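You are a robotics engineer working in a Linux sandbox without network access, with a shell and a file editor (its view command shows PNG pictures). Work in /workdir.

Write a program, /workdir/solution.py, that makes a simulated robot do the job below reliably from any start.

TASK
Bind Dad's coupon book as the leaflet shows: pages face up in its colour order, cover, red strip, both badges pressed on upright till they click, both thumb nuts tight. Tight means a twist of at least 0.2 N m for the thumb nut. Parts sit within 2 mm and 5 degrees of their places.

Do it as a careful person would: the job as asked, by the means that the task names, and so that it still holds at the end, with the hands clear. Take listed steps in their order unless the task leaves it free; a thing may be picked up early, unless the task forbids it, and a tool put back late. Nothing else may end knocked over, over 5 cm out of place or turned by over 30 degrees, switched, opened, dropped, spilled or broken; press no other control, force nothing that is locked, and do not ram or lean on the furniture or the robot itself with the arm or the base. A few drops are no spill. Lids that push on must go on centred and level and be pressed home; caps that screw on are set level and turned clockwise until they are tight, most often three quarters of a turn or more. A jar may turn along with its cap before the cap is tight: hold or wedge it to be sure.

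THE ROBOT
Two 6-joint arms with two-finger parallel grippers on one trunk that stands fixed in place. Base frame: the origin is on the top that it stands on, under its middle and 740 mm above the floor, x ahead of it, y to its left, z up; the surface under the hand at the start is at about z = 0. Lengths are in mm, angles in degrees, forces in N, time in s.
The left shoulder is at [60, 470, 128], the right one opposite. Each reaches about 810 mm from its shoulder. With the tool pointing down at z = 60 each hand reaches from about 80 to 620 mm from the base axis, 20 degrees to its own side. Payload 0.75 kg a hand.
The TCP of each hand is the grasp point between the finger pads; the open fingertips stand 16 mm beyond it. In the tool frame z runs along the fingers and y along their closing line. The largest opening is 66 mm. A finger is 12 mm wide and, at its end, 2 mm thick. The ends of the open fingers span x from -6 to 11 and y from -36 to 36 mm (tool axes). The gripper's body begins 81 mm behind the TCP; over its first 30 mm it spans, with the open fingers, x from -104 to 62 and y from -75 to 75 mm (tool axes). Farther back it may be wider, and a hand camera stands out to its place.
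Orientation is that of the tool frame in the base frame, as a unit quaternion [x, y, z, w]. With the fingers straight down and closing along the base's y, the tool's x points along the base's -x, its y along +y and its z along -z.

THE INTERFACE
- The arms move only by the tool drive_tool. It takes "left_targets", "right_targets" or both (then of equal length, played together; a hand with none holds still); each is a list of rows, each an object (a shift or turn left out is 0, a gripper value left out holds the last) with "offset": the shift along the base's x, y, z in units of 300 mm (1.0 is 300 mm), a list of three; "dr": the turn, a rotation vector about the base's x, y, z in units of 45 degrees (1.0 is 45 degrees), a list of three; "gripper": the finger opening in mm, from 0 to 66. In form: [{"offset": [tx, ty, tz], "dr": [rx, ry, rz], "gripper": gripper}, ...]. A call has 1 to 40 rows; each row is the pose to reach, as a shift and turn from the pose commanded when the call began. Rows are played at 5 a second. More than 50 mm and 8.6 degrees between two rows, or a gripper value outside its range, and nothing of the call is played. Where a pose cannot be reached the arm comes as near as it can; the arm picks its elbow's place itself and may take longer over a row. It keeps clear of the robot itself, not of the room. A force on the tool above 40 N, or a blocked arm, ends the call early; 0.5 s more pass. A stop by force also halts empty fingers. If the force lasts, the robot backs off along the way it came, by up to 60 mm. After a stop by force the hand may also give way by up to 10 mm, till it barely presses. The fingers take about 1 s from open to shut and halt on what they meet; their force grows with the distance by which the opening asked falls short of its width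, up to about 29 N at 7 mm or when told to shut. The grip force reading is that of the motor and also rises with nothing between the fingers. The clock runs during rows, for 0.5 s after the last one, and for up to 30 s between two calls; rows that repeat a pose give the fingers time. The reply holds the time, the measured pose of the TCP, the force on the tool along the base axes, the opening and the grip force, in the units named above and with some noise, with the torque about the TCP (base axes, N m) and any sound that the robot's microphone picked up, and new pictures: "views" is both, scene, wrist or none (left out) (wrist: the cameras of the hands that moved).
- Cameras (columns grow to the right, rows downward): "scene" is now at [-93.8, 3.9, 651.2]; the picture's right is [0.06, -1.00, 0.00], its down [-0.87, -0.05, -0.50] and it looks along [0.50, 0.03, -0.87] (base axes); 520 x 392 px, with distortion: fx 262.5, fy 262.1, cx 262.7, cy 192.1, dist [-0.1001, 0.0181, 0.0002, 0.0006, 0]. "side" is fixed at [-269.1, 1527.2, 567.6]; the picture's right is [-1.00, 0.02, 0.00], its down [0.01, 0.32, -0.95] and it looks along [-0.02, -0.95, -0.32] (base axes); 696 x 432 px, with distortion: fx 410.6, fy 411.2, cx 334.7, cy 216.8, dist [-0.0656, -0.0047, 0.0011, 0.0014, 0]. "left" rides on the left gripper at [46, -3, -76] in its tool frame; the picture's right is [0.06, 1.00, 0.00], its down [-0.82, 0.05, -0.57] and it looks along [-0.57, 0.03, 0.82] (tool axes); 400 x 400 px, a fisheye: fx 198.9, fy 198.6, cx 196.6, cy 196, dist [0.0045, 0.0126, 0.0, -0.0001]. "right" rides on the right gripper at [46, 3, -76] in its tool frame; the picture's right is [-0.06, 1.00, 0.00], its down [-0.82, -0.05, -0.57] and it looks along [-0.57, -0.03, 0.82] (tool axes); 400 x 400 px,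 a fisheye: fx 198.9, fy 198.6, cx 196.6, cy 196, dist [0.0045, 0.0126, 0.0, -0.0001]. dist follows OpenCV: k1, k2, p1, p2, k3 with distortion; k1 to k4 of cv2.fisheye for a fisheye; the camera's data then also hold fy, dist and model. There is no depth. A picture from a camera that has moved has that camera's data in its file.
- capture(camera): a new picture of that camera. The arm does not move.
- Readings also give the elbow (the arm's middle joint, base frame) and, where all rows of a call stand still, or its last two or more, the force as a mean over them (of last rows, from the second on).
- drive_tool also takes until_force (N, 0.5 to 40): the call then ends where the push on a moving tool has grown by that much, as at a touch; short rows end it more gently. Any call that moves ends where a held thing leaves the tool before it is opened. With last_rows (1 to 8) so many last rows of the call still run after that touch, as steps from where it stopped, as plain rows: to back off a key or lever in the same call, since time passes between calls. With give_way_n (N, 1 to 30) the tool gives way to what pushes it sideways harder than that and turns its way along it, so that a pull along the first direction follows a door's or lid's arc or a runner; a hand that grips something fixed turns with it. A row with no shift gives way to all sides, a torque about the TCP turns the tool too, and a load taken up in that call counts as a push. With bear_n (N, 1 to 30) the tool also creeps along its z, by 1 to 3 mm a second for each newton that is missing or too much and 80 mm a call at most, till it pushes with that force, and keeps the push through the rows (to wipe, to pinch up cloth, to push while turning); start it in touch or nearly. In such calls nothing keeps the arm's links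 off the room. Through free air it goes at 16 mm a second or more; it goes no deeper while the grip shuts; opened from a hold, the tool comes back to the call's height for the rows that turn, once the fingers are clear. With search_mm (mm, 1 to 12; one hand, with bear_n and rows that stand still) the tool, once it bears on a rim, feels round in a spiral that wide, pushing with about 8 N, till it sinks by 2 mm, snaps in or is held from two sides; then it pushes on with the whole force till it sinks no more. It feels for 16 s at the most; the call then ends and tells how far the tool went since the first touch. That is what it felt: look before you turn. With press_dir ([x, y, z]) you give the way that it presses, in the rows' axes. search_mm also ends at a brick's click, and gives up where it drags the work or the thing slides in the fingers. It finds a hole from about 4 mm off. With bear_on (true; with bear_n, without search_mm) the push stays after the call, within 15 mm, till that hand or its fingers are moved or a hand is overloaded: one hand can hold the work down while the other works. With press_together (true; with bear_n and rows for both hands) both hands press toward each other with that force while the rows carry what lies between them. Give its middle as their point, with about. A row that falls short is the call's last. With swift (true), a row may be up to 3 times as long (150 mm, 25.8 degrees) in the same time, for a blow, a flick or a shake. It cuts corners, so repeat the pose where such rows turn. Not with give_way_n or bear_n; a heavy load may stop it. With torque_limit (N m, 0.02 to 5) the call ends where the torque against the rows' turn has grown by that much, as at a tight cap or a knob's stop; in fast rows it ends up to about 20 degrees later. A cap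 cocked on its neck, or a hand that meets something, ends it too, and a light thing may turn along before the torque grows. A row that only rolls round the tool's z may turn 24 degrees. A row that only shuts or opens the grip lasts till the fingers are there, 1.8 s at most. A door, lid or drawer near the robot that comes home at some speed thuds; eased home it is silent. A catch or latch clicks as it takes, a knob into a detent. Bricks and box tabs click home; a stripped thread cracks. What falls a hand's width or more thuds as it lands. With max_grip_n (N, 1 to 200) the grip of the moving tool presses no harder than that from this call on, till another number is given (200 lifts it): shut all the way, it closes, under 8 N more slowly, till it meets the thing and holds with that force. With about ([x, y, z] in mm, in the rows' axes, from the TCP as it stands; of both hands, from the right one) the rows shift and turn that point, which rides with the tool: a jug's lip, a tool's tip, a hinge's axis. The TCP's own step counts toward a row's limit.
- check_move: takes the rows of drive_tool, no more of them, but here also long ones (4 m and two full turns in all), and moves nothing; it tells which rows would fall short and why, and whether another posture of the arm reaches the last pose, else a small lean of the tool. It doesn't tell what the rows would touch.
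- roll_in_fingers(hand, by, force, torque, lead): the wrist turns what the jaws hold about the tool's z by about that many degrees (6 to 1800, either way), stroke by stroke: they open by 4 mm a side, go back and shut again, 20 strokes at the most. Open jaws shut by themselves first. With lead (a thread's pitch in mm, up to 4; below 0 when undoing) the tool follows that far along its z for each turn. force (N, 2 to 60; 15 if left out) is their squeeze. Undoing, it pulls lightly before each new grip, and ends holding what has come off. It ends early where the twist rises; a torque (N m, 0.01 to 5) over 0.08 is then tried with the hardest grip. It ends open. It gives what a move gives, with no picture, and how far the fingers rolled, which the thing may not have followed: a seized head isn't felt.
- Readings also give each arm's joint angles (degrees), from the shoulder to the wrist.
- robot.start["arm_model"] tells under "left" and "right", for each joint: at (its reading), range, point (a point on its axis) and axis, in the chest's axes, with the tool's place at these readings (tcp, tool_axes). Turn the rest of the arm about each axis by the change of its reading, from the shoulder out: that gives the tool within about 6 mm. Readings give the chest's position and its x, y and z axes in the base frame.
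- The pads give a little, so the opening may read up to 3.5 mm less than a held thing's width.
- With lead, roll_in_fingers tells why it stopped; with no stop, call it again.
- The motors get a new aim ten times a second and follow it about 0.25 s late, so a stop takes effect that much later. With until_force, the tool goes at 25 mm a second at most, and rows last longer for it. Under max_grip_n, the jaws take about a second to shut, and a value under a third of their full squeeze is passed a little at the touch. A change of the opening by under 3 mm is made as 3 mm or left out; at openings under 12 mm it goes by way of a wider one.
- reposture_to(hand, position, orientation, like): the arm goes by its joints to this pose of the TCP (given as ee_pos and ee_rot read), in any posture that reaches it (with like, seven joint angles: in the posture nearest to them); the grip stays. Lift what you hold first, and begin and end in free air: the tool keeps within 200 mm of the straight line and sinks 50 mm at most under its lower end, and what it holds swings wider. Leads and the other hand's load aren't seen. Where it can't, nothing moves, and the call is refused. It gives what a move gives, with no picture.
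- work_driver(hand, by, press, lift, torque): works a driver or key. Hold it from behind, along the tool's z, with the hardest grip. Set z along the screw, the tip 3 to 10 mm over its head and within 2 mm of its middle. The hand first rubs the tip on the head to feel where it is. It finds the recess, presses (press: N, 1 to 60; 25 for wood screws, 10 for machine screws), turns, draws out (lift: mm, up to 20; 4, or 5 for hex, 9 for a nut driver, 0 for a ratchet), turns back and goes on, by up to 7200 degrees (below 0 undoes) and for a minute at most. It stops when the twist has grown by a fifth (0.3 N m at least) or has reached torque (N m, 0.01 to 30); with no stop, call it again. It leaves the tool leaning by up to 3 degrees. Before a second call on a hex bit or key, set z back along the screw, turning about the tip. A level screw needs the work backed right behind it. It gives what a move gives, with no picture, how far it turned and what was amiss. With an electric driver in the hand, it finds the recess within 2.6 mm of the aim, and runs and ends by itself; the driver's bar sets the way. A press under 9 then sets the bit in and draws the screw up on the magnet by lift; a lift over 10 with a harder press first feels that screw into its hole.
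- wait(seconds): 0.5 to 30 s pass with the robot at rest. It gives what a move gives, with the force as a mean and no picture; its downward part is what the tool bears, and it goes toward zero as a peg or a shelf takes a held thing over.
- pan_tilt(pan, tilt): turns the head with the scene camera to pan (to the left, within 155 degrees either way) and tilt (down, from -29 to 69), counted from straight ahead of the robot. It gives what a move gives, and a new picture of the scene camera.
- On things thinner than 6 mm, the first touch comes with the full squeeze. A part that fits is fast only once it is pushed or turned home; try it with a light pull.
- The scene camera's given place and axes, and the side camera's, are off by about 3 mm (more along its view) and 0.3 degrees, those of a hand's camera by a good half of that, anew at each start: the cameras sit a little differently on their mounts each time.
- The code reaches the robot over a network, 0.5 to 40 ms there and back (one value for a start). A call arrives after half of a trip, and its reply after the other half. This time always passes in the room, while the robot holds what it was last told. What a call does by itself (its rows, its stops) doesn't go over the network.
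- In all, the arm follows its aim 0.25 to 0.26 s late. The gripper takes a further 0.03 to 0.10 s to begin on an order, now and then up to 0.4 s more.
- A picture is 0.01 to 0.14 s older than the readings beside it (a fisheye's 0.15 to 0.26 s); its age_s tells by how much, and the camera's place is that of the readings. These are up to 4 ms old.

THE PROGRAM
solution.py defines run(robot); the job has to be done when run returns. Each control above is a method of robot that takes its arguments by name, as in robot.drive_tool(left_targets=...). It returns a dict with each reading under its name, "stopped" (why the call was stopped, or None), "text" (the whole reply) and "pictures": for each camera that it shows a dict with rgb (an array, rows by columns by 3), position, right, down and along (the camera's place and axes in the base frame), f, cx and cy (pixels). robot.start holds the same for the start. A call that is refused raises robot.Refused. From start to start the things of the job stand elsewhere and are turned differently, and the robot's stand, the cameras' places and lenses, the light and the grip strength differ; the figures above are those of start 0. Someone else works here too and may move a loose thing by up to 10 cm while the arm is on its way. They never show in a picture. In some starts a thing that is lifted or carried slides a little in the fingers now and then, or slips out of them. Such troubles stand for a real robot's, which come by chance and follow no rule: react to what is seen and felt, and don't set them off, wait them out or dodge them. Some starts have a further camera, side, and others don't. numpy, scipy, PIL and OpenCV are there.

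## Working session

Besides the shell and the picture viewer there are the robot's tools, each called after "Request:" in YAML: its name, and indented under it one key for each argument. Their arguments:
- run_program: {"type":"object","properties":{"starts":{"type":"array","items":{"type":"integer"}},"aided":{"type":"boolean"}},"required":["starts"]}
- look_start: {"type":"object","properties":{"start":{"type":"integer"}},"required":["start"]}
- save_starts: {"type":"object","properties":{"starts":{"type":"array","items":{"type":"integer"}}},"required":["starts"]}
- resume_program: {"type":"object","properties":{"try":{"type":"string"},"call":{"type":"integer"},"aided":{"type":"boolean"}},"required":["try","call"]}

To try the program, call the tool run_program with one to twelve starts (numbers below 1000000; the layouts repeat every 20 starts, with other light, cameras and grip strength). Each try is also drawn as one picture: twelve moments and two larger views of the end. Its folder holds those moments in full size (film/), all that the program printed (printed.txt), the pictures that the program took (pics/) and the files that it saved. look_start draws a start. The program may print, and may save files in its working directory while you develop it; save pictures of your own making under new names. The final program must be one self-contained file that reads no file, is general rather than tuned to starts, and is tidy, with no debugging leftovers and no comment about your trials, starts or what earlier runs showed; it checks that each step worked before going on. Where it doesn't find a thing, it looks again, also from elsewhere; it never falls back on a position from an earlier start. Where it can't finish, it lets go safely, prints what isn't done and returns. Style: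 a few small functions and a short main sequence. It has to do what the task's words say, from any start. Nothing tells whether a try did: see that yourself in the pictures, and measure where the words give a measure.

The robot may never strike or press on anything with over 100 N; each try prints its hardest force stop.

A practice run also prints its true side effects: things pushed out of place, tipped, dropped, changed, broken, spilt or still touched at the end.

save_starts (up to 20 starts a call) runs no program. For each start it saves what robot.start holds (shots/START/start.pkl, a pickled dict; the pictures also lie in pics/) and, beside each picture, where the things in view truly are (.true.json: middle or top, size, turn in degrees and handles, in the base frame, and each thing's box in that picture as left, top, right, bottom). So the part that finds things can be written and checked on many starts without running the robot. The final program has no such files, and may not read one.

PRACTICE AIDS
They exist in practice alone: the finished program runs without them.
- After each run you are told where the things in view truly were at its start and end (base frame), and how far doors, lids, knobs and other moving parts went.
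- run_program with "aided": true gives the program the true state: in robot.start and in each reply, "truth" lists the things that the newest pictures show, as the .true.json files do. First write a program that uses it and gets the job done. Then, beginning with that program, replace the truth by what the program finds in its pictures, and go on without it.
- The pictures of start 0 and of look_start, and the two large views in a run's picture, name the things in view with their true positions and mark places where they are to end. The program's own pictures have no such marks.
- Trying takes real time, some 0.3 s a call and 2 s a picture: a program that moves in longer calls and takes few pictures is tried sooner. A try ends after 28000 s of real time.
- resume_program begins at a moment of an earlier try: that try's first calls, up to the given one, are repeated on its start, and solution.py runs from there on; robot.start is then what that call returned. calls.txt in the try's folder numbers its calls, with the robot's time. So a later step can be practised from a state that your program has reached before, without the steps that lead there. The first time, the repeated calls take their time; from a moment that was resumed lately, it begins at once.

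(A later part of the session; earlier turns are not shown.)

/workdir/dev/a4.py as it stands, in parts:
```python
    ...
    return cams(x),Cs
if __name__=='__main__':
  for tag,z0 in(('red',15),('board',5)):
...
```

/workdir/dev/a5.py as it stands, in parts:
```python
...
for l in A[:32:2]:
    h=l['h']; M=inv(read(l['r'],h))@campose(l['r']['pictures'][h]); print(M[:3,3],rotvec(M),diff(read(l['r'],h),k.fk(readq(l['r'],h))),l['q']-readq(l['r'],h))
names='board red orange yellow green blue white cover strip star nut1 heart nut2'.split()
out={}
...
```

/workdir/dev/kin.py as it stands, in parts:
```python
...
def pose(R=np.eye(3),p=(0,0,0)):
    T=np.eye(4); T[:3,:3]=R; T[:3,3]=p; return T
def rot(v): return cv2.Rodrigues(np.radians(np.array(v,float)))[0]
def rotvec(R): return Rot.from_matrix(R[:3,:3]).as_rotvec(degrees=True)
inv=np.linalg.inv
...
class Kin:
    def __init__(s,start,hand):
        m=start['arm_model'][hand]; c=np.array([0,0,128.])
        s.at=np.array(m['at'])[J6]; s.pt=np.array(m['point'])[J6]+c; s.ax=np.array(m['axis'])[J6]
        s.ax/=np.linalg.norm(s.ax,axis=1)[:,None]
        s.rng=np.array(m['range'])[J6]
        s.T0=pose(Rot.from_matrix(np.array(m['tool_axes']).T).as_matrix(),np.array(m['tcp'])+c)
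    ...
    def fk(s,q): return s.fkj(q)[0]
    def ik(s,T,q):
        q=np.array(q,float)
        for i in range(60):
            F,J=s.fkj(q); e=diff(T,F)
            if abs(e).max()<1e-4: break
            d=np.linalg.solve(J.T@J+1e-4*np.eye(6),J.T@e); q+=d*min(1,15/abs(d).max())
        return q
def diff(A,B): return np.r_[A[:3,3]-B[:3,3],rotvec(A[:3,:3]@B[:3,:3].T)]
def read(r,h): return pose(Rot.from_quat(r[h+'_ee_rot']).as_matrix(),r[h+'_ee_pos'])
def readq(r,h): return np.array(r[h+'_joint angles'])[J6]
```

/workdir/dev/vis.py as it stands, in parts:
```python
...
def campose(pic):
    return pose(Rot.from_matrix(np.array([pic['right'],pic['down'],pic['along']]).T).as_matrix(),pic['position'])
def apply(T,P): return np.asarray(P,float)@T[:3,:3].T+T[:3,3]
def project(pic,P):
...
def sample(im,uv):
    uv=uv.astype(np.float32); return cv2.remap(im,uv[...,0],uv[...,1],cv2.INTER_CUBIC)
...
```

```bash
cd /workdir; cat > dev/v2.py <<'E'
from vis import *
from collections import namedtuple
np.set_printoptions(precision=2,suppress=True,linewidth=200)
COLOURS={'red':[(.84,0,4.4),(1.05,.03,4.2)],'orange':[(.47,-.83,4.5)],'yellow':[(.11,-.95,4.65)],'green':[(-.54,-.59,4.5)],'blue':[(-.61,.4,4.8)],
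 'white':[(-.02,.06,5.15)],'black':[(-.02,.08,3.8),(0,.1,4.3)],'brass':[(.23,-.8,4.1)],'mat':[(-.25,-.07,4.35)],'tray':[(.1,-.18,4.8),(.12,-.22,4.2)],'table':[(.25,-.38,4.7)]}
def likeness(rgb,name):
    l=np.log(np.maximum(rgb,0)+10.); f=np.stack([l[...,0]-l[...,1],l[...,2]-l[...,1],l.mean(-1)],-1)
    d={n:np.min([np.linalg.norm((f-c)*[1,1,.3],axis=-1) for c in cs],0) for n,cs in COLOURS.items() if not(n=='brass' and name!='brass')}
    a=d.pop(name); b=np.min(list(d.values()),0)
    return np.clip(3*(b-a)/(a+b),-1,1)
Part=namedtuple('Part','colour x0 x1 y0 y1 t')
PARTS={c:Part(c,-70,70,-29,29,3) for c in 'red orange yellow green blue white'.split()}
PARTS.update(board=Part('black',-70,82,-29,29,4),cover=Part('black',-70,70,-29,29,4),strip=Part('red',-70,70,13,29,5))
FINGER=np.array([(13,-2,17),(-3,-2,17),(13,4,17),(26,22,-35),(33,60,-55),(-28,-2,-50),(-28,0,-75),(-28,60,-75)])
def freemask(pic,M,g):
    m=np.zeros((400,400),np.uint8); cv2.circle(m,(197,196),214,1,-1); m[345:]=0
    for s in(1,-1):
        uv=project(pic,apply(inv(M),(FINGER+[0,g/2,0])*[1,s,1]))
        cv2.fillConvexPoly(m,cv2.convexHull(uv.astype(np.int32)),0)
    return m.astype(np.float32)
def outline(p,eye):
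    P=[];N=[]
    for a,b,n in (((p.x0,p.y0),(p.x1,p.y0),(0,-1)),((p.x0,p.y1),(p.x1,p.y1),(0,1)),((p.x0,p.y0),(p.x0,p.y1),(-1,0)),((p.x1,p.y0),(p.x1,p.y1),(1,0))):
        a=np.array(a,float);b=np.array(b,float); L=np.linalg.norm(b-a)
        z=-p.t if np.dot(eye[:2]-a,n)>0 else 0
        for s in np.arange(2.5,L-2,3):
            P.append([*(a+(b-a)*s/L),z]);N.append([*n,0])
    return np.array(P),np.array(N,float)
def edges(pic,free,T,p,W):
    P,N=outline(p,inv(T)[:3,3]); im=pic['rgb'].astype(np.float32)
    uv=project(pic,apply(T,P)); t=project(pic,apply(T,P+np.cross(N,[0,0,.1])))-uv
    t/=np.linalg.norm(t,axis=1)[:,None]; n=t[:,::-1]*[1,-1]
    n*=np.sign(np.sum(n*(project(pic,apply(T,P+N*.1))-uv),1))[:,None]
    s=np.arange(-W-2,W+2.01,.25); g=uv[:,None]+n[:,None]*s[:,None]
    pr=sum(sample(im,g+t[:,None]*o) for o in(-1,0,1))/3
    c=np.cumsum(likeness(pr,p.colour),1); i0=c.argmax(1)
    gr=np.zeros(c.shape); gr[:,3:-3]=np.linalg.norm(pr[:,6:]-pr[:,:-6],axis=2)
    i=np.clip((gr*(abs(np.arange(len(s))-i0[:,None])<=4)).argmax(1),1,len(s)-2); a=np.arange(len(P))
    l,m,r=gr[a,i-1],gr[a,i],gr[a,i+1]
    d=s[i]+.125*np.clip((l-r)/(l-2*m+r-1e-6),-1,1)
    ok=(sample(free,g).min(1)>.9)&(abs(s[i0])<W)&(m>=np.maximum(l,r))&(m>10)
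    return P[ok],(uv+n*d[:,None])[ok],n[ok]
def planar(x,y,z,a): return pose(rot([0,0,a]),[x,y,z])
def truthparts(things):
    names='board red orange yellow green blue white cover strip'.split(); out={}
    for n,t in zip(names,things):
        off={'cover':[0,0,0],'strip':[0,-21,0]}.get(n,[-6,0,0])
        out[n]=planar(*t['centre'][:2],t['foot_top_z'][0]+PARTS[n].t,t['yaw'])@pose(p=off)
    return out
def d6(x): return pose(rot(x[3:]),x[:3])
E
cat > dev/a6.py <<'E'
from v2 import *
from scipy.optimize import minimize
import sys
for s in range(4):
    st,L=pickle.load(open(f'runs/004_start{s}/log.pkl','rb'))
    W=truthparts(st['truth']); R=[]; ims=[]
    for l in [l for l in L if l['tag']=='cal']:
        h=l['h']; pic=l['r']['pictures'][h]; C=campose(pic); M=inv(read(l['r'],h))@C; free=freemask(pic,M,66)
        if not R or R[-1]['h']!=h: x=np.zeros(6)
        lk={c:cv2.GaussianBlur((likeness(pic['rgb'].astype(float),c)*free).astype(np.float32),(0,0),3) for c in {p.colour for p in PARTS.values()}}
        G={n:apply(W[n],np.stack(np.meshgrid(np.linspace(p.x0+2,p.x1-2,15),np.linspace(p.y0+2,p.y1-2,7),[0]),-1)[:,:,0]) for n,p in PARTS.items()}
        def cost(x):
            X=inv(C@d6(x*[2,2,2,1,1,1])); return -sum(sample(lk[p.colour],project(pic,apply(X,G[n]))).sum() for n,p in PARTS.items())+.3*x@x
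        x=minimize(cost,x,method='Powell',options=dict(xtol=.05,ftol=1e-3)).x; Ct=C@d6(x*[2,2,2,1,1,1])
        for Wd in(8,5,3,2):
            E={n:edges(pic,free,inv(Ct)@W[n],p,Wd) for n,p in PARTS.items() if np.linalg.norm(W[n][:3,3]-Ct[:3,3])<450}
            P=np.vstack([apply(W[n],e[0]) for n,e in E.items()]); uv=np.vstack([e[1] for e in E.values()]); nn=np.vstack([e[2] for e in E.values()])
            o=least_squares(lambda y: np.r_[np.sum((project(pic,apply(inv(Ct@d6(y)),P))-uv)*nn,1),y*.05],np.zeros(6),loss='cauchy',f_scale=Wd/4); Ct=Ct@d6(o.x)
        R.append(dict(h=h,C=C,Ct=Ct,E=E,T=read(l['r'],h),q=readq(l['r'],h),qc=l['q'],pic={k:v for k,v in pic.items() if k!='rgb'}))
        im=(pic['rgb']*(.6+.4*free[...,None])+(1-free[...,None])*[40,0,40]).astype(np.uint8)
        for u in uv: im[int(u[1]+.5),int(u[0]+.5)]=(255,255,255)
        ims.append(im)
    pickle.dump((st['arm_model'],W,R),open(f'dev/cal{s}.pkl','wb'))
    if s==1: cv2.imwrite('v/a.png',np.vstack([np.hstack(ims[i:i+32:8]) for i in (1,35)])[:,:,::-1])
    for r in R[::8]: print(s,r['h'],r['q'],sum(len(e[0]) for e in r['E'].values()),diff(r['Ct']@inv(r['C'])@r['T'],r['T']))
E
time python3 dev/a6.py
```

```text
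0 left [  9.3  -8.7 125.1   0.9  63.2   8.9] 257 [ 3.54 -1.48  2.44  2.42 -1.81 -4.15]
0 left [ 12.5  -6.6 114.9  -0.2  72.2  76.1] 319 [ 5.88 -0.61  2.64  3.66 -1.96 -3.44]
0 left [ 27.2  -1.7 105.7   1.3  77.4 -40.7] 300 [ 0.26 -5.54  1.24  3.14 -2.43 -3.08]
0 left [ 63.5  25.2  70.2   1.   86.8 -33.4] 341 [-6.34 -7.71 -3.85  0.36 -4.21 -2.44]
0 right [ 43.4  -2.3 116.4   0.6  66.1  43.2] 330 [ 2.11 -1.74 -0.38 -1.3  -1.82 -4.28]
0 right [ 34.2  10.  101.1  -0.6  68.6  98.3] 293 [-0.83 -1.17  0.2  -1.49 -1.84 -4.35]
0 right [ 50.1   9.8 102.8   1.2  68.4 -18.3] 279 [ 3.18  0.46 -1.66 -1.5  -1.74 -4.26]
0 right [ 68.9  30.   68.    1.3  84.3 -28. ] 80 [  1.05  10.11 -21.37   1.51  -3.52  -5.15]
1 left [ 23.2  -5.8 121.8   0.6  63.4  22.8] 275 [-0.23 -1.67  1.38 -1.37 -0.3  -2.61]
1 left [ 25.4  -3.5 111.   -0.6  72.8  89.3] 315 [ 1.23 -3.54  0.88 -0.15 -0.14 -2.36]
1 left [ 37.5   4.6  97.5   1.2  78.9 -30.5] 271 [-0.67  4.15  3.85 -3.01  0.04 -2.43]
1 left [ 63.6  25.3  70.4   1.   86.6 -33.6] 119 [-13.99   0.39 -12.93  -3.72  -1.59  -0.7 ]
1 right [ 40.   -8.8 123.7   0.1  64.7  39.9] 335 [-2.91  4.71  1.13  0.22 -0.51 -2.55]
1 right [ 29.9   4.6 108.7  -0.8  66.9  93.8] 298 [-2.    4.39  2.37  0.81 -1.07 -2.53]
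1 right [ 47.5   2.4 112.8   0.8  65.3 -21. ] 268 [-2.97  1.76 -0.17  0.53 -0.61 -2.29]
1 right [ 68.9  29.8  68.9   1.   83.2 -28.3] 288 [-3.55 -0.04 -1.98  1.23 -0.1  -2.37]
2 left [ 15.9  -4.2 120.1   0.7  63.8  15.4] 304 [ 1.41 -0.57  2.74 -0.68  0.32  0.58]
2 left [ 18.9  -2.1 109.8  -0.7  73.   82.7] 260 [3.49 0.9  2.9  0.47 0.49 0.76]
2 left [ 31.8   3.9  98.7   1.3  78.2 -36.1] 258 [-1.83  3.15  5.73 -1.47  0.55  0.48]
2 left [ 63.3  25.4  69.6   1.2  87.1 -33.4] 159 [ 0.73  4.23 -5.18 -1.28  0.72  0.56]
2 right [ 37.7  -8.2 123.3   0.1  64.3  37.7] 319 [ 2.08  4.23  4.4  -1.22 -3.88  4.52]
2 right [ 28.3   5.2 108.4  -0.5  66.6  92.3] 311 [ 0.04  1.97  4.65 -1.74 -3.7   4.49]
2 right [ 46.1   2.7 112.3   0.9  65.9 -21.9] 290 [ 1.01  7.74  3.6  -0.5  -3.87  4.42]
2 right [ 69.2  30.4  67.5   1.   84.3 -27.9] 120 [-5.92 15.94 -0.04 -0.57 -4.86  3.59]
3 left [ 13.5  -7.3 123.6   0.5  63.4  13.1] 293 [ 0.62 -3.54  3.64 -1.23  0.79 -3.  ]
3 left [ 17.2  -5.9 114.2  -0.3  71.9  80.9] 314 [ 1.37 -2.64  3.37 -0.75  0.59 -3.22]
3 left [ 31.    1.1 102.6   1.3  77.7 -37. ] 262 [-2.28  2.07  7.32 -2.88  1.52 -3.58]
3 left [ 63.5  25.2  70.    0.9  87.  -33. ] 139 [-1.47  3.02 -1.99 -2.23  1.99 -3.58]
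3 right [ 39.7  -8.1 123.1   0.6  64.3  39.4] 303 [ 0.69 -3.48  1.62 -0.56  2.21 -1.1 ]
3 right [ 29.8   4.7 108.5  -0.5  66.4  93.5] 345 [ 0.52 -3.78  1.47 -0.09  2.24 -1.1 ]
3 right [ 46.8   3.4 111.7   1.3  66.  -21.6] 245 [ 0.87 -3.72  1.59 -0.98  2.31 -1.02]
3 right [ 69.1  29.7  68.4   1.   83.8 -27.7] 127 [ 2.62 -7.3  -3.04 -0.99  1.8  -0.75]
real	3m19.385s
user	3m3.862s
sys	0m6.921s
```

View /workdir/v/a.png

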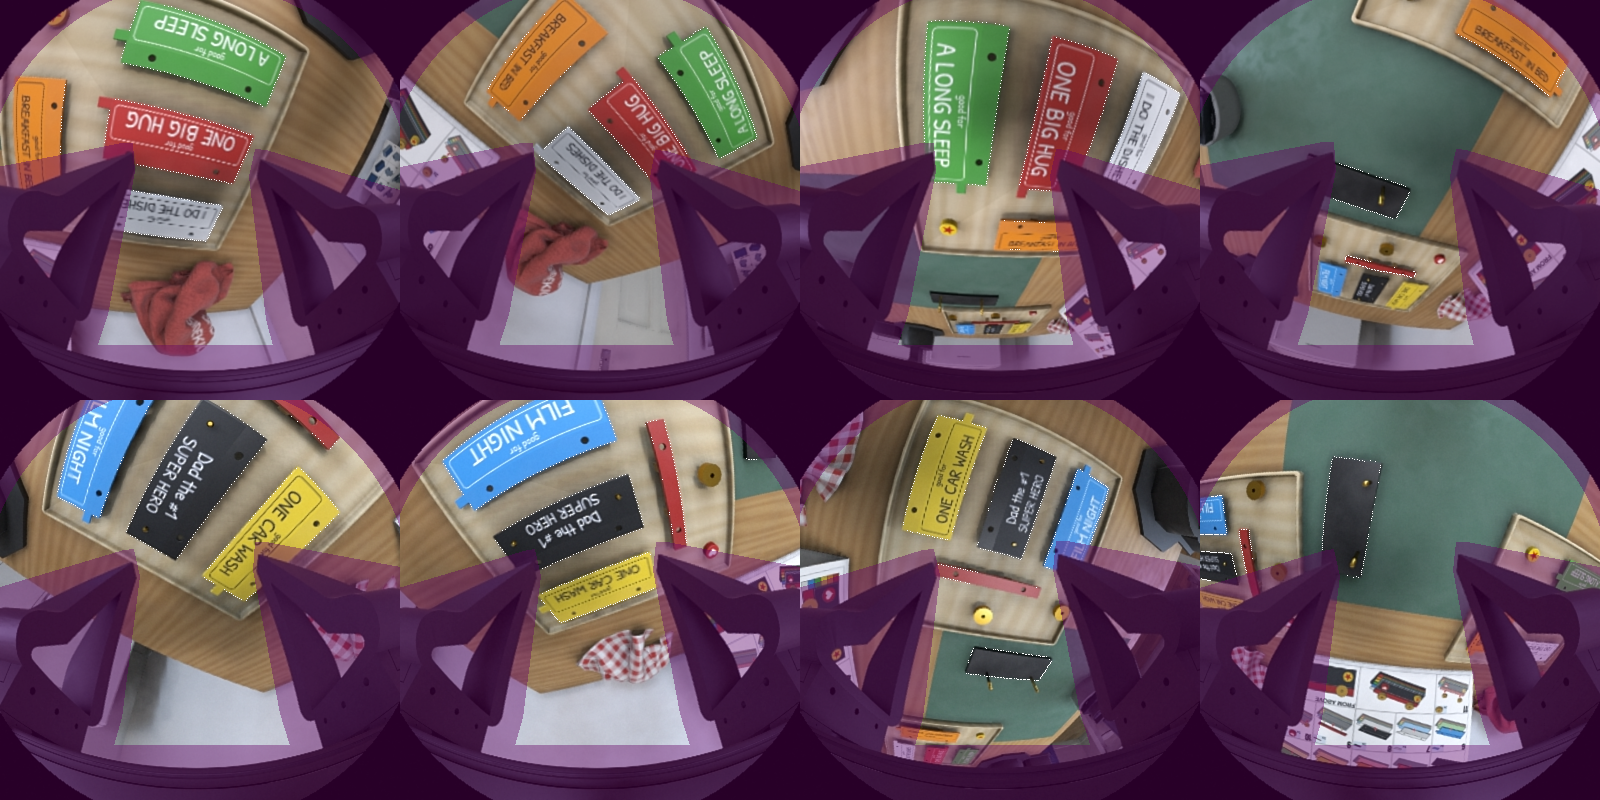

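```bash
cd /workdir; cat > dev/a7.py <<'E'
from v2 import *
def jac(f,n,e=1e-4):
    f0=f(np.zeros(n)); return f0,np.array([(f(d*e)-f0)/e for d in np.eye(n)]).T
OUT={}
for s in range(4):
    am,W,R=pickle.load(open(f'dev/cal{s}.pkl','rb')); names=list(W); n=len(R); W0=dict(W)
    g=np.zeros((9,4)); tot=np.zeros((9,4)); intr=np.zeros((2,5))
    for it in range(6):
        N=6*n+8*9+10; H=np.zeros((N,N)); b=np.zeros(N); allr=[]
        for i,r in enumerate(R):
            hi=int(r['h']=='right')
            for nm,(P,uv,nn) in r['E'].items():
                if not len(P): continue
                j=names.index(nm); p=PARTS[nm]
                def f(y):
                    d=g[j]+y[10:14]; Q=P.copy(); k=intr[hi]+y[14:]
                    Q[:,0]+=d[0]*((P[:,0]==p.x1)*1.-(P[:,0]==p.x0)); Q[:,1]+=d[1]*((P[:,1]==p.y1)*1.-(P[:,1]==p.y0)); Q[:,2]-=d[2]*(P[:,2]<0)
                    pic=dict(r['pic']); pic['f']=pic['f']+k[0]; pic['fy']=pic['fy']+k[0]+k[1]; pic['cx']=pic['cx']+k[2]; pic['cy']=pic['cy']+k[3]; pic['dist']=pic['dist']+[k[4]*.01,0,0,0]
                    return np.sum((project(pic,apply(inv(r['Ct']@d6(y[:6]))@W[nm]@planar(*y[6:10]),Q))-uv)*nn,1)+d[3]
                f0,J=jac(f,19); w=1/(1+(f0/.3)**2)/.3**2; ix=np.r_[6*i:6*i+6,6*n+8*j:6*n+8*j+8,N-10+5*hi:N-5+5*hi]
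                H[np.ix_(ix,ix)]+=J.T@(J*w[:,None]); b[ix]+=J.T@(w*f0); allr.append(f0)
        pr=np.r_[np.ones(6*n)*.001,np.tile([5,5,100,5,1,1,1,1],9),np.ones(10)]; pr[6*n+2]=1; pr[6*n+7*8+2]=1
        cur=np.r_[np.zeros(6*n),np.c_[tot,g].ravel(),intr.ravel()]
        x=-np.linalg.solve(H+np.diag(pr),b+pr*cur)
        for i,r in enumerate(R): r['Ct']=r['Ct']@d6(x[6*i:6*i+6]); r['H']=H[6*i:6*i+6,6*i:6*i+6]
        y=x[6*n:-10].reshape(9,8); tot+=y[:,:4]; g+=y[:,4:]; intr+=x[-10:].reshape(2,5)
        for j,nm in enumerate(names): W[nm]=W[nm]@planar(*y[j,:4])
    print(s,np.median(abs(np.concatenate(allr))),intr.ravel())
    for j,nm in enumerate(names): print('  ',nm,tot[j],g[j])
    OUT[s]=(am,W,R)
pickle.dump(OUT,open('dev/ba.pkl','wb'))
E
time python3 dev/a7.py
```

```text
0 0.10854050905026241 [-0.03 -0.22  0.48 -0.69 -0.01  0.83  0.16  0.19 -0.25 -0.33]
   board [ 0.03 -0.69  3.16  0.37] [-0.18 -0.05  1.61  0.17]
   red [-0.4   0.04  0.03  0.19] [-0.2  -0.12 -0.26 -0.04]
   orange [ 0.28  0.03 -0.21  0.17] [ 0.03 -0.13 -1.81 -0.27]
   yellow [-0.15 -0.17  0.1  -0.03] [-0.2   0.05 -1.08 -0.1 ]
   green [-0.01  0.18  0.08  0.18] [ 0.06  0.   -3.09 -0.15]
   blue [ 0.06  0.02 -0.05  0.1 ] [-0.18 -0.06 -2.33  0.01]
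   white [ 0.07 -0.09  0.11  0.1 ] [-0.08  0.21 -0.87 -0.15]
   cover [-0.04  0.16 -1.16  0.06] [ 0.09  0.07 -1.08 -0.24]
   strip [-0.07  0.1  -0.08  0.06] [-0.26 -0.17 -0.27 -0.03]
1 0.104442955618239 [ 0.08 -0.25  0.15  0.14  0.01  0.72  0.12  0.    0.33 -0.19]
   board [ 0.57  0.19  3.32 -0.31] [-0.2  -0.08  1.75  0.11]
   red [ 0.09 -0.49  0.09  0.15] [-0.47 -0.18 -0.01 -0.1 ]
   orange [ 0.38  0.06 -0.32  0.09] [ 0.31  0.02 -1.91 -0.47]
   yellow [ 0.03 -0.59  0.09  0.21] [-0.23  0.08 -1.    0.01]
   green [-0.28 -0.12  0.01  0.07] [-0.12 -0.12 -2.77 -0.23]
   blue [ 0.1  -0.53  0.01  0.36] [-0.09  0.1  -2.59 -0.05]
   white [0.22 0.12 0.14 0.29] [-0.54  0.11 -0.66 -0.02]
   cover [ 0.09  0.55 -1.11  0.29] [-0.01 -0.02 -1.19 -0.18]
   strip [ 0.1   0.04 -0.04  0.31] [-0.25 -0.27 -0.51  0.03]
2 0.11258891156571788 [-0.06 -0.04  0.06 -0.62 -0.17  0.72  0.19  0.57  0.11 -0.32]
   board [ 0.29  0.29  3.36 -0.2 ] [-0.11 -0.04  1.68  0.06]
   red [ 0.1  -0.    0.01 -0.01] [-0.29 -0.16  0.25 -0.05]
   orange [ 0.13  0.06 -0.28 -0.25] [ 0.19 -0.23 -0.85 -0.64]
   yellow [-0.05  0.13  0.08 -0.3 ] [-0.23  0.09 -0.9   0.1 ]
   green [ 0.14  0.06  0.06 -0.08] [-0.05 -0.15 -3.03 -0.05]
   blue [ 0.31 -0.03  0.05 -0.17] [-0.01  0.16 -2.46 -0.06]
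   white [-0.01 -0.23  0.13 -0.02] [-0.31  0.16 -0.67  0.05]
   cover [ 0.13  0.23 -1.11 -0.25] [ 0.07 -0.   -1.2  -0.24]
   strip [-0.33  0.15 -0.07 -0.2 ] [-0.26 -0.33 -0.42  0.03]
3 0.1123876808565474 [-0.84 -0.37 -0.56 -0.24  0.23  1.3   0.12  0.48  0.78 -0.27]
   board [ 0.3  -0.26  3.32  0.15] [ 0.02  0.28  1.89 -0.09]
   red [ 0.27  0.38 -0.05  0.15] [-0.28  0.1  -0.66 -0.06]
   orange [-0.12  0.15 -0.09  0.25] [-0.25 -0.23 -1.41 -0.18]
   yellow [ 0.16 -0.4   0.13  0.09] [-0.49 -0.04 -0.95  0.13]
   green [-0.08 -0.41 -0.    0.11] [-0.18  0.08 -3.47 -0.03]
   blue [-0.21  0.16 -0.08  0.23] [-0.4  -0.08 -2.82  0.13]
   white [-0.35  0.19  0.09  0.19] [-0.24  0.19 -0.86  0.15]
   cover [-0.02  0.13 -1.03  0.13] [-0.23 -0.21 -1.39 -0.16]
   strip [-0.15 -0.06 -0.02  0.14] [-0.52 -0.35 -0.39  0.02]
real	0m12.357s
user	0m11.443s
sys	0m0.149s
```

```bash
cd /workdir; sed -i "s/Part('black',-70,82,-29,29,4)/Part('black',-70,82,-29,29,6)/; s/cover=Part('black',-70,70,-29,29,4)/cover=Part('black',-70,70,-29,29,3)/" dev/v2.py
python3 - <<'E'
s=open('dev/a7.py').read()
s=s.replace("    g=np.zeros((9,4));","    W['board'][2,3]=6; W['cover'][2,3]=21\n    for r in R: r['E']={k:[a[e[0][:,2]==0] for a in e] for k,e in r['E'].items()}\n    g=np.zeros((9,4));")
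s=s.replace("pr[6*n+2]=1; pr[6*n+7*8+2]=1","pr[6*n+2]=1").replace("    for j,nm in enumerate(names): print('  ',nm,tot[j],g[j])","    for j,nm in list(enumerate(names))[:9 if s==0 else 1]: print('  ',nm,tot[j],g[j])")
open('dev/a7.py','w').write(s)
E
python3 dev/a7.py
cat > dev/a8.py <<'E'
from v2 import *
OUT=pickle.load(open('dev/ba.pkl','rb'))
def grav(k,q):
    # gravity torque shape per joint: point masses
    T=np.eye(4); A=[];P=[]
    for a,p,d in zip(k.ax,k.pt,q-k.at):
        A.append(T[:3,:3]@a); P.append(T[:3,:3]@p+T[:3,3]); R=rot(a*d); T=T@pose(R,p-R@p)
    T=T@k.T0
    m=[(1,.8,P[1]*.3+P[2]*.7),(2,.32,(P[2]+P[3])/2),(3,.41,(P[3]+P[4])/2),(4,.12,(P[4]+P[5])/2),(5,.6,apply(T,[0,0,-100]))]
    return np.array([sum(A[j]@np.cross(p-P[j],[0,0,-9.81*w]) for l,w,p in m if l>=j)/1000 for j in range(6)])
if __name__=='__main__':
 for s,(am,W,R) in OUT.items():
  for h in('left','right'):
    k=Kin({'arm_model':am},h); A=[r for r in R if r['h']==h]; M=np.mean([inv(r['T'])@r['C'] for r in A],0); M[:3,:3]=Rot.from_matrix(M[:3,:3]).as_matrix()
    for r in A:
        r['q']=k.ik(r['C']@inv(M),r['q']); r['g']=grav(k,r['q'])
        r['L']=np.linalg.cholesky(inv(inv(r['H']+1e-4*np.eye(6))*2+np.diag([.2]*3+[.07]*3)**2)).T
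    def res(x,use,raw=False):
        x=x*use; o=[]
        for r in A:
            C=d6(x[18:24])@k.fk(r['q']+x[:6]+x[12:18]*r['g']+x[24:30]*np.tanh((r['qc']-r['q'])/.2))@d6(x[6:12])@M
            D=inv(r['Ct'])@C; e=np.r_[D[:3,3],rotvec(D)]
            o.append(k.ik(r['Ct']@inv(C)@k.fk(r['q']),r['q'])-r['q'] if raw else r['L']@e)
        return np.array(o)
    for nm,u in(('off',[1,0,0,0,0]),('off+cam',[1,1,0,0,0]),('+sag',[1,1,1,0,0]),('+base',[1,1,1,1,0]),('+play',[1,1,1,0,1])):
        use=np.repeat(u,6); o=least_squares(lambda x:np.r_[res(x,use).ravel(),x*np.r_[[.3]*9,[2]*3,[.3]*18]],np.zeros(30),loss='soft_l1',max_nfev=15)
        print(s,h,nm,'%.2f'%np.sqrt(np.mean(o.fun[:-30]**2)),o.x[use>0] if nm in('+sag','+play') else '')
E
time python3 dev/a8.py
```

```text
0 0.09271231779779365 [ 1.23  0.36  0.48 -0.23 -0.34  1.27  0.18  0.23  0.75 -0.26]
   board [ 0.16 -0.54  0.97  0.38] [ 0.28  0.51  0.   -0.28]
   red [-0.11 -0.02 -0.01  0.31] [-0.43 -0.21  0.   -0.08]
   orange [ 0.2   1.13 -0.08  0.  ] [ 1.    0.8   0.   -1.17]
   yellow [-0.03 -0.1   0.01  0.03] [ 0.21  0.41  0.   -0.33]
   green [0.45 0.37 0.04 0.22] [-0.32 -0.23  0.   -0.1 ]
   blue [ 0.14 -0.04  0.01  0.08] [-0.06  0.04  0.   -0.02]
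   white [ 0.26 -0.16  0.06  0.32] [-0.77 -0.81  0.    0.25]
   cover [ 0.07  0.06 -0.08  0.06] [ 0.27  0.23  0.   -0.31]
   strip [-0.14  0.17  0.04  0.05] [ 0.16  0.07  0.   -0.37]
1 0.08991454855950644 [ 1.32  0.29  0.19  0.03 -0.46  0.2  -0.08  0.36 -0.08 -0.12]
   board [ 0.63  0.17  0.96 -0.32] [-0.41 -0.16  0.    0.2 ]
2 0.09386729629191488 [ 0.45  0.13  0.28 -0.06 -0.31  0.37 -0.12  0.96 -0.21 -0.12]
   board [ 0.24 -0.16  1.05 -0.25] [-0.13 -0.17  0.    0.09]
3 0.09892977042858062 [-0.34  0.21 -1.47 -0.64 -0.07  0.83  0.15  0.52  0.81 -0.27]
   board [ 0.23 -0.47  2.19  0.24] [ 0.07  0.5   0.   -0.43]
0 left off 5.39 
0 left off+cam 3.24 
0 left +sag 2.51 [ 2.   -0.58  3.67 -3.67 -1.9  -0.04 -0.84 -3.01 -5.33 -0.08 -0.1   0.    0.    0.14 -0.92 -1.33 -0.58 -0.02]
0 left +base 1.55 
0 left +play 2.43 [ 2.01 -0.54  3.71 -3.69 -2.08 -0.   -0.81 -2.92 -5.4  -0.14 -0.04  0.    0.    0.13 -0.92 -1.48 -0.94 -0.02 -0.04 -0.05 -0.03 -0.1  -0.16 -0.12]
0 right off 3.31 
0 right off+cam 1.94 
0 right +sag 1.68 [ 0.89 -0.19  1.14 -2.12 -0.85  5.85 -0.03 -1.46 -3.64 -0.07 -0.42  0.07 -0.    0.07 -0.24 -0.88 -0.33 -0.01]
0 right +base 1.11 
0 right +play 1.64 [ 0.9  -0.15  0.89 -2.14 -0.89  6.1  -0.09 -1.39 -3.62 -0.02 -0.4  -0.19  0.    0.06 -0.16 -0.92 -0.38 -0.   -0.03 -0.04 -0.01 -0.05 -0.03 -0.01]
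1 left off 2.64 
1 left off+cam 1.66 
1 left +sag 1.57 [-0.14 -0.84  0.36  0.63 -0.95 -2.81  1.44 -1.11 -1.25 -0.1  -0.33  0.05 -0.    0.03  0.11 -0.13  0.45  0.  ]
1 left +base 1.56 
1 left +play 1.52 [-0.15 -0.82  0.31  0.63 -0.92 -2.81  1.42 -1.13 -1.12 -0.09 -0.33  0.05  0.    0.02  0.13  0.01  0.6   0.    0.01 -0.02 -0.04  0.01 -0.    0.05]
1 right off 3.93 
1 right off+cam 1.72 
1 right +sag 1.46 [ 0.06 -0.72  0.99  0.58 -0.94  2.12  2.31  0.8  -1.49 -0.1  -0.19  0.04  0.    0.07 -0.16  0.13  0.17  0.  ]
1 right +base 1.19 
1 right +play 1.46 [ 0.06 -0.71  1.03  0.58 -0.95  2.14  2.33  0.75 -1.53 -0.1  -0.19  0.02 -0.    0.07 -0.17  0.12  0.14  0.    0.01 -0.   -0.01 -0.01 -0.01  0.02]
2 left off 4.26 
2 left off+cam 1.63 
2 left +sag 1.57 [-0.22  0.01 -1.26 -0.12  0.56  0.63 -1.08 -2.79 -1.98 -0.07 -0.33 -0.01 -0.    0.01  0.33  0.36  0.56 -0.  ]
2 left +base 2.62 
2 left +play 1.54 [-0.21 -0.01 -1.36 -0.13  0.64  0.62 -1.31 -2.91 -1.7  -0.06 -0.33 -0.01 -0.    0.01  0.36  0.4   0.52 -0.   -0.05 -0.02 -0.02  0.    0.04  0.  ]
2 right off 4.46 
2 right off+cam 3.29 
2 right +sag 3.22 [ 2.11 -0.97  4.57 -3.29 -3.42 -0.93 -0.89 -0.88 -7.66  0.02 -0.32 -0.04  0.    0.06 -0.89  0.55 -0.29  0.  ]
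2 right +base 1.35 
2 right +play 3.65 [ 2.17 -1.48  1.54 -3.27 -2.25 -0.55 -0.88 -0.51 -0.99 -0.03 -0.32 -0.42  0.    0.07 -0.18  0.63  0.13 -0.    0.06  0.02 -0.01  0.02 -0.04  0.1 ]
3 left off 5.04 
3 left off+cam 2.19 
3 left +sag 2.07 [-0.76  0.4  -1.1   1.64  0.6  -4.59 -0.78 -3.02 -2.11  0.41  0.06  0.02 -0.   -0.07  0.24  0.11 -0.21 -0.  ]
3 left +base 1.88 
3 left +play 2.01 [-0.77  0.36 -0.98  1.66  0.61 -4.07 -0.91 -3.2  -2.09  0.41  0.02  0.56 -0.   -0.06  0.21  0.3  -0.01 -0.   -0.01  0.04 -0.01  0.03  0.    0.02]
3 right off 3.79 
3 right off+cam 2.86 
3 right +sag 2.74 [-1.17  0.84 -3.09  1.22  3.02 -0.72 -0.17  0.78  2.13 -0.18 -0.49 -0.02  0.   -0.05  0.48  0.19  0.71  0.02]
3 right +base 1.75 
3 right +play 2.73 [-1.17  0.88 -3.34  1.2   3.04 -0.72 -0.17  0.93  2.06 -0.17 -0.46 -0.02  0.   -0.06  0.56  0.23  0.58  0.02 -0.03 -0.02  0.01 -0.04  0.09 -0.01]
real	1m49.208s
user	1m46.419s
sys	0m0.096s
```

```bash
cd /workdir; cat > dev/a9.py <<'E'
from a8 import *
import sys
for s,h in ((0,'left'),(1,'left'),(2,'right')):
    am,W,R=OUT[s]
    k=Kin({'arm_model':am},h); A=[r for r in R if r['h']==h]; M=np.mean([inv(r['T'])@r['C'] for r in A],0); M[:3,:3]=Rot.from_matrix(M[:3,:3]).as_matrix()
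    for r in A:
        q=k.ik(r['C']@inv(M),r['q']); g=grav(k,q)
        sd=np.sqrt(np.diag(inv(r['H']+1e-4*np.eye(6))))
        print(s,q.round().astype(int),g[3:5],diff(r['Ct']@inv(M),r['C']@inv(M)).round(1),'sd %.1f'%sd[:3].max())
E
python3 dev/a9.py
```

```text
0 [  9  -9 125   1  63   9] [-0.01  0.  ] [ 2.4 -2.   2.4  3.  -2.  -3.7] sd 0.2
0 [ 20  -7 120  -8  75  39] [ 0.08 -0.09] [ 5.3 -3.6  2.9  3.  -2.2 -3.6] sd 0.5
0 [ 20  -1 113   0  68  53] [ 0. -0.] [ 4.5 -3.   1.6  3.  -2.5 -3.4] sd 0.5
0 [ 38   1 111  -8  74  90] [ 0.08 -0.07] [ 6.1 -4.7  2.9  2.  -2.7 -3.6] sd 0.3
0 [ 27   1 108  -1  71  94] [ 0.01 -0.01] [ 5.3 -2.   2.1  2.6 -2.7 -3.3] sd 0.4
0 [ 27  -5 121 -14  58 117] [0.12 0.06] [ 5.7 -4.5  5.3  2.7 -2.2 -3.7] sd 0.4
0 [ 33  -2 109  -1  74 134] [ 0.01 -0.01] [ 6.4 -0.3  3.6  2.  -2.4 -3.1] sd 0.5
0 [ 29  15  90   1  86 109] [-0.01 -0.12] [ 6.3 -5.5 -0.2  3.  -2.2 -2.7] sd 5.3
0 [ 13  -7 115   0  72  76] [ 0.   -0.01] [ 5.  -0.7  2.6  3.4 -2.  -3.2] sd 0.3
0 [ 27 -14 120  -7  65  76] [0.07 0.1 ] [ 4.6 -4.1  4.5  3.  -2.8 -3.2] sd 0.5
0 [ 14  -4 119   0  64  45] [ 0. -0.] [ 4.5 -2.8  2.   3.3 -2.  -3.6] sd 0.2
0 [ 13 -17 120   4  85  27] [-0.04 -0.1 ] [ 2.8  0.2  1.6  3.  -2.3 -2.9] sd 0.4
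0 [ 38  -6 113   0  73  36] [-0. -0.] [ 2.8 -3.7  2.5  1.7 -3.2 -3.4] sd 0.4
0 [ 25  -6 113  13  78   4] [-0.13 -0.07] [ 0.6 -3.7 -0.1  2.6 -3.1 -3.1] sd 0.5
0 [ 27 -17 119   1  78  -8] [-0.01 -0.  ] [ 1.  -2.3  3.   2.4 -3.1 -2.9] sd 0.3
0 [ 19 -15 118   5  90 -32] [-0.05 -0.14] [ 1.  -0.7  1.3  2.7 -2.6 -3. ] sd 0.3
0 [ 27  -2 106   1  77 -41] [-0.01 -0.02] [-0.3 -2.8  1.8  2.5 -2.8 -3. ] sd 0.2
0 [ 16 -21 137   2  60 -70] [-0.02  0.04] [-0.6 -0.3  2.7  2.9 -2.3 -3.6] sd 0.1
0 [ 29   2 108   1  71 -72] [-0.01 -0.02] [-0.7 -1.8  1.5  2.4 -2.7 -3.3] sd 1.7
0 [ 32   1 107   4  80 -86] [-0.04 -0.09] [-0.   0.3  0.8  2.1 -2.8 -3.1] sd 0.4
0 [  23   -3  106    1   80 -111] [-0.01 -0.04] [ 0.1  1.1  2.1  2.8 -2.4 -2.9] sd 0.5
0 [  28  -15  132   -8   54 -118] [0.07 0.1 ] [ 0.9 -0.9  4.4  2.3 -2.6 -3.8] sd 0.3
0 [ 67  31  64   1  86 -83] [-0.01 -0.02] [-3.3 -5.  -1.3  0.4 -3.7 -2.6] sd 0.5
0 [ 58  26  77   1  80 -66] [-0.01 -0.03] [-5.1 -4.7 -0.6  0.4 -4.1 -2.9] sd 1.7
0 [ 64  25  70   1  87 -33] [-0.01 -0.03] [-5.3 -8.2 -0.6  0.7 -4.1 -2.3] sd 0.6
0 [62 23 71  1 87 -8] [-0.01 -0.02] [-3.8 -8.9 -0.9  0.7 -4.  -2.4] sd 0.4
0 [61 29 66  1 86 17] [-0.01 -0.01] [ -2.9 -10.2  -1.1   1.   -3.9  -2.4] sd 0.7
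0 [66 30 66  0 84 49] [-0.  0.] [ -5.9 -14.3  -4.8   2.1  -5.2  -2.9] sd 7.6
0 [66 27 72  0 82 76] [ 0.   -0.01] [  0.  -11.1  -0.9   0.7  -3.7  -2.7] sd 0.9
0 [59 17 81 -1 83 96] [ 0.01 -0.01] [  2.6 -11.   -0.5   1.5  -3.5  -2.4] sd 4.5
0 [ 58  22  74  -1  84 121] [ 0.01 -0.01] [ 1.2 -8.3 -0.7  1.2 -4.2 -2.6] sd 1.3
0 [ 57  25  71  -1  85 147] [ 0.01 -0.01] [ 2.3 -7.4  0.7  1.3 -3.6 -2.5] sd 0.7
1 [ 23  -6 122   1  63  23] [-0.    0.01] [-2.4 -2.4  1.9 -0.8 -1.1 -2.4] sd 0.2
1 [ 32  -2 114  -7  78  50] [ 0.07 -0.11] [-2.  -3.6  0.6 -0.8 -0.2 -2.5] sd 0.4
1 [ 31   4 108  -1  69  64] [ 0.01 -0.  ] [-1.6 -2.4  1.8 -0.7 -0.8 -2.5] sd 0.3
1 [ 47   8 100  -7  78  99] [ 0.08 -0.08] [-1.6 -1.8  1.4 -0.9  0.2 -2.7] sd 0.4
1 [ 37   8 100  -1  73 103] [ 0.01 -0.01] [-0.9 -1.3  2.  -0.9 -0.5 -2.7] sd 0.4
1 [ 39   1 113 -15  62 128] [0.14 0.03] [-1.1 -2.7  1.6 -0.2  0.  -2.4] sd 0.6
1 [ 43   5 100  -1  76 143] [ 0.01 -0.01] [ 0.2 -0.7  2.5 -1.2 -0.  -2.5] sd 0.6
1 [ 37  21  79   3  90 117] [-0.03 -0.12] [ 1.1 -6.   1.6 -0.7  0.  -2.3] sd 2.3
1 [ 25  -4 111  -1  73  89] [ 0.01 -0.  ] [-0.7 -3.2  1.6 -0.5 -0.7 -2.6] sd 0.3
1 [ 40  -8 114  -9  67  89] [0.09 0.08] [-1.9 -2.4  1.1 -0.  -0.5 -2.6] sd 0.4
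1 [ 26  -1 114  -1  65  57] [0.01 0.01] [-1.7 -2.9  1.5 -0.4 -0.8 -2.5] sd 0.3
1 [ 28 -14 117   5  84  41] [-0.06 -0.08] [-1.7 -2.5  1.7 -1.3 -1.  -2.5] sd 0.5
1 [ 48   2 103   0  75  46] [-0. -0.] [-3.2 -0.1  1.8 -1.1 -0.6 -2.6] sd 0.3
1 [ 37   1 106  13  77  16] [-0.14 -0.05] [-2.4 -2.1  3.1 -1.4 -1.2 -2.4] sd 0.5
1 [ 40 -10 112   1  78   5] [-0.01 -0.  ] [-3.4 -2.   0.8 -0.7 -1.  -2.6] sd 0.4
1 [ 33 -10 112   7  89 -18] [-0.08 -0.12] [-1.8 -1.2  1.5 -1.6 -0.7 -2.4] sd 0.5
1 [ 37   5  97   1  79 -30] [-0.01 -0.01] [-3.   3.2  3.3 -2.2 -0.6 -2.5] sd 0.3
1 [ 33 -17 133   1  60 -52] [-0.01  0.05] [-2.  -0.3  1.5 -1.  -0.8 -2.4] sd 0.2
1 [ 38   9 100   1  73 -63] [-0.01 -0.01] [-1.4  1.1  2.4 -1.4 -0.3 -2.4] sd 0.6
1 [ 41   8  98   5  82 -77] [-0.05 -0.09] [-0.6  1.9  1.7 -1.9 -0.2 -2.2] sd 1.5
1 [  34    3   98    1   81 -100] [-0.01 -0.03] [ 1.5  1.7  2.4 -1.7  0.2 -2.4] sd 0.4
1 [  41   -8  125  -10   56 -104] [0.09 0.07] [-0.6  2.2  2.8 -1.4  0.2 -2.6] sd 0.2
1 [ 67  31  64   1  87 -83] [-0.01 -0.02] [ 0.8  0.3  2.  -1.5  0.7 -2.7] sd 1.3
1 [ 58  26  76   1  81 -66] [-0.01 -0.03] [-2.5 -8.5 -1.7 -0.5  1.  -3. ] sd 7.7
1 [ 64  25  70   1  87 -34] [-0.01 -0.03] [20.9  3.7 30.5  2.6  2.7 -4.5] sd 18.3
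1 [62 23 71  1 87 -8] [-0.01 -0.01] [-3.  -0.1  2.9 -1.3 -0.2 -2.4] sd 1.1
1 [61 29 65  1 87 17] [-0.01 -0.01] [-2.7 -0.2  2.8 -1.3 -0.2 -2.6] sd 0.6
1 [66 30 66  0 84 49] [0. 0.] [-4.8 -3.3  3.7 -0.3 -0.6 -2.2] sd 1.8
1 [66 27 72 -1 82 76] [ 0.01 -0.01] [ 0.7 -4.2 23.   2.8  0.3 -2.6] sd 7.5
1 [59 17 81 -1 84 95] [ 0.01 -0.01] [-1.4 -4.5  2.5 -0.6 -0.1 -2.6] sd 6.9
1 [ 58  22  74  -1  85 121] [ 0.01 -0.01] [-0.5 -3.4  2.3 -0.5  0.2 -2.6] sd 1.9
1 [ 57  26  70  -1  86 147] [ 0.01 -0.02] [ 1.1 -6.1  2.3 -0.3  0.7 -2.6] sd 0.7
2 [ 38  -8 123   0  64  38] [-0.    0.01] [ 1.8  4.1  4.2 -0.8 -4.   4.7] sd 0.3
2 [ 21  -2 107   7  71  35] [-0.08  0.05] [ 0.5 -0.1  3.3 -2.3 -4.   3.7] sd 0.5
2 [ 26   9 102   0  69  59] [ 0. -0.] [ 0.3  2.1  4.  -1.8 -3.9  4.4] sd 0.3
2 [ 27   6 105  -9  76  80] [ 0.09 -0.08] [ 2.1  2.2  4.3 -1.4 -3.3  4.7] sd 0.3
2 [ 44   5 101  -1  75 111] [ 0.01 -0.01] [ 0.3  5.7  3.9 -1.1 -3.9  4.1] sd 0.4
2 [ 34   1 101  -2  93 118] [ 0.02 -0.16] [ 2.   1.9  2.3 -1.2 -3.5  4. ] sd 0.5
2 [ 27   2 103  -1  76 127] [ 0.01 -0.  ] [ 0.2  1.1  4.4 -1.9 -3.7  4. ] sd 0.4
2 [ 13 -11 121  11  64  90] [-0.11  0.05] [-0.5 -3.   2.8 -2.9 -3.5  3.9] sd 0.4
2 [ 28   5 108   0  67  92] [ 0. -0.] [ 0.8  2.2  4.  -1.7 -3.7  4.6] sd 0.3
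2 [ 41   7 105   8  71  85] [-0.08 -0.04] [ 0.3  4.2  1.8 -0.9 -4.2  4.2] sd 0.3
2 [ 32   8 102   0  71  62] [ 0. -0.] [ 0.9  3.3  4.  -1.5 -3.9  4.3] sd 0.4
2 [ 31 -10 121  -2  58  46] [0.01 0.12] [ 0.4  3.4  5.8 -1.7 -4.1  4.4] sd 0.3
2 [ 29  -3 107   0  76  26] [-0.  0.] [ 1.8  2.2  3.6 -1.7 -4.   4. ] sd 0.5
2 [ 28  10 101   8  76   8] [-0.08 -0.07] [ 1.3  1.8  1.6 -1.3 -3.9  4.1] sd 0.3
2 [ 48   0 109   1  72  13] [-0.01 -0.01] [ 0.9  6.8  3.4 -0.3 -4.1  4.1] sd 0.4
2 [ 21   0 115  -2  69 -29] [ 0.02 -0.03] [ 2.2  2.3  3.4 -1.6 -3.3  4.7] sd 0.2
2 [ 46   3 112   1  66 -22] [-0.01 -0.01] [ 0.6  6.6  4.   0.1 -3.8  4.5] sd 0.1
2 [ 17   6 110  15  69 -74] [-0.14 -0.07] [-0.5  0.3  0.4 -1.9 -3.6  4.1] sd 0.1
2 [ 37  -5 116   1  71 -65] [-0.01 -0.02] [ 0.9  4.3  3.6 -0.6 -3.7  4.3] sd 0.2
2 [ 36  16  82  -7  97 -79] [ 0.08 -0.16] [ 0.5  5.7  3.1 -0.7 -3.2  3.7] sd 0.3
2 [  34   -7  125    1   64 -100] [-0.01 -0.02] [ 0.8  4.3  3.6 -0.7 -3.3  4.7] sd 0.2
2 [  32   -8  126   -4   58 -116] [0.03 0.04] [ 0.   4.6  4.7 -1.  -3.2  4.9] sd 0.3
2 [ 63  36  54   1  92 -87] [-0.01 -0.02] [20.4  2.8 -0.9  4.6  6.2  4.3] sd 11.1
2 [ 62  36  57   1  90 -62] [-0.01 -0.03] [-2.5 13.1  2.3  0.2 -3.   3.1] sd 8.9
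2 [ 69  30  68   1  84 -28] [-0.01 -0.02] [-6.8 12.4  1.9  0.9 -5.   3.6] sd 4.6
2 [63 25 68  1 88 -7] [-0.01 -0.01] [-1.9 14.  -2.9  1.3 -4.4  3. ] sd 7.8
2 [66 32 56  0 93 23] [-0.01  0.  ] [-1.  11.5  5.7  0.9 -3.3  2.7] sd 0.5
2 [69 29 60  0 92 52] [-0.   -0.01] [-2.5 10.4  5.4  1.3 -3.9  2.8] sd 0.8
2 [61 30 67  0 83 71] [0.   0.01] [ 0.4 10.4  4.5  0.3 -3.   3.2] sd 0.8
2 [ 65  28  64  -1  90 101] [ 0.01 -0.02] [-2.5  9.3  4.8  0.7 -4.1  3.2] sd 0.7
2 [ 65  32  53  -1  95 129] [ 0.01 -0.01] [-3.2  8.9  5.   0.6 -4.   2.9] sd 0.7
2 [ 64  34  61  -1  86 153] [ 0.01 -0.01] [-4.4  9.   5.   0.5 -4.   3.5] sd 0.3
```

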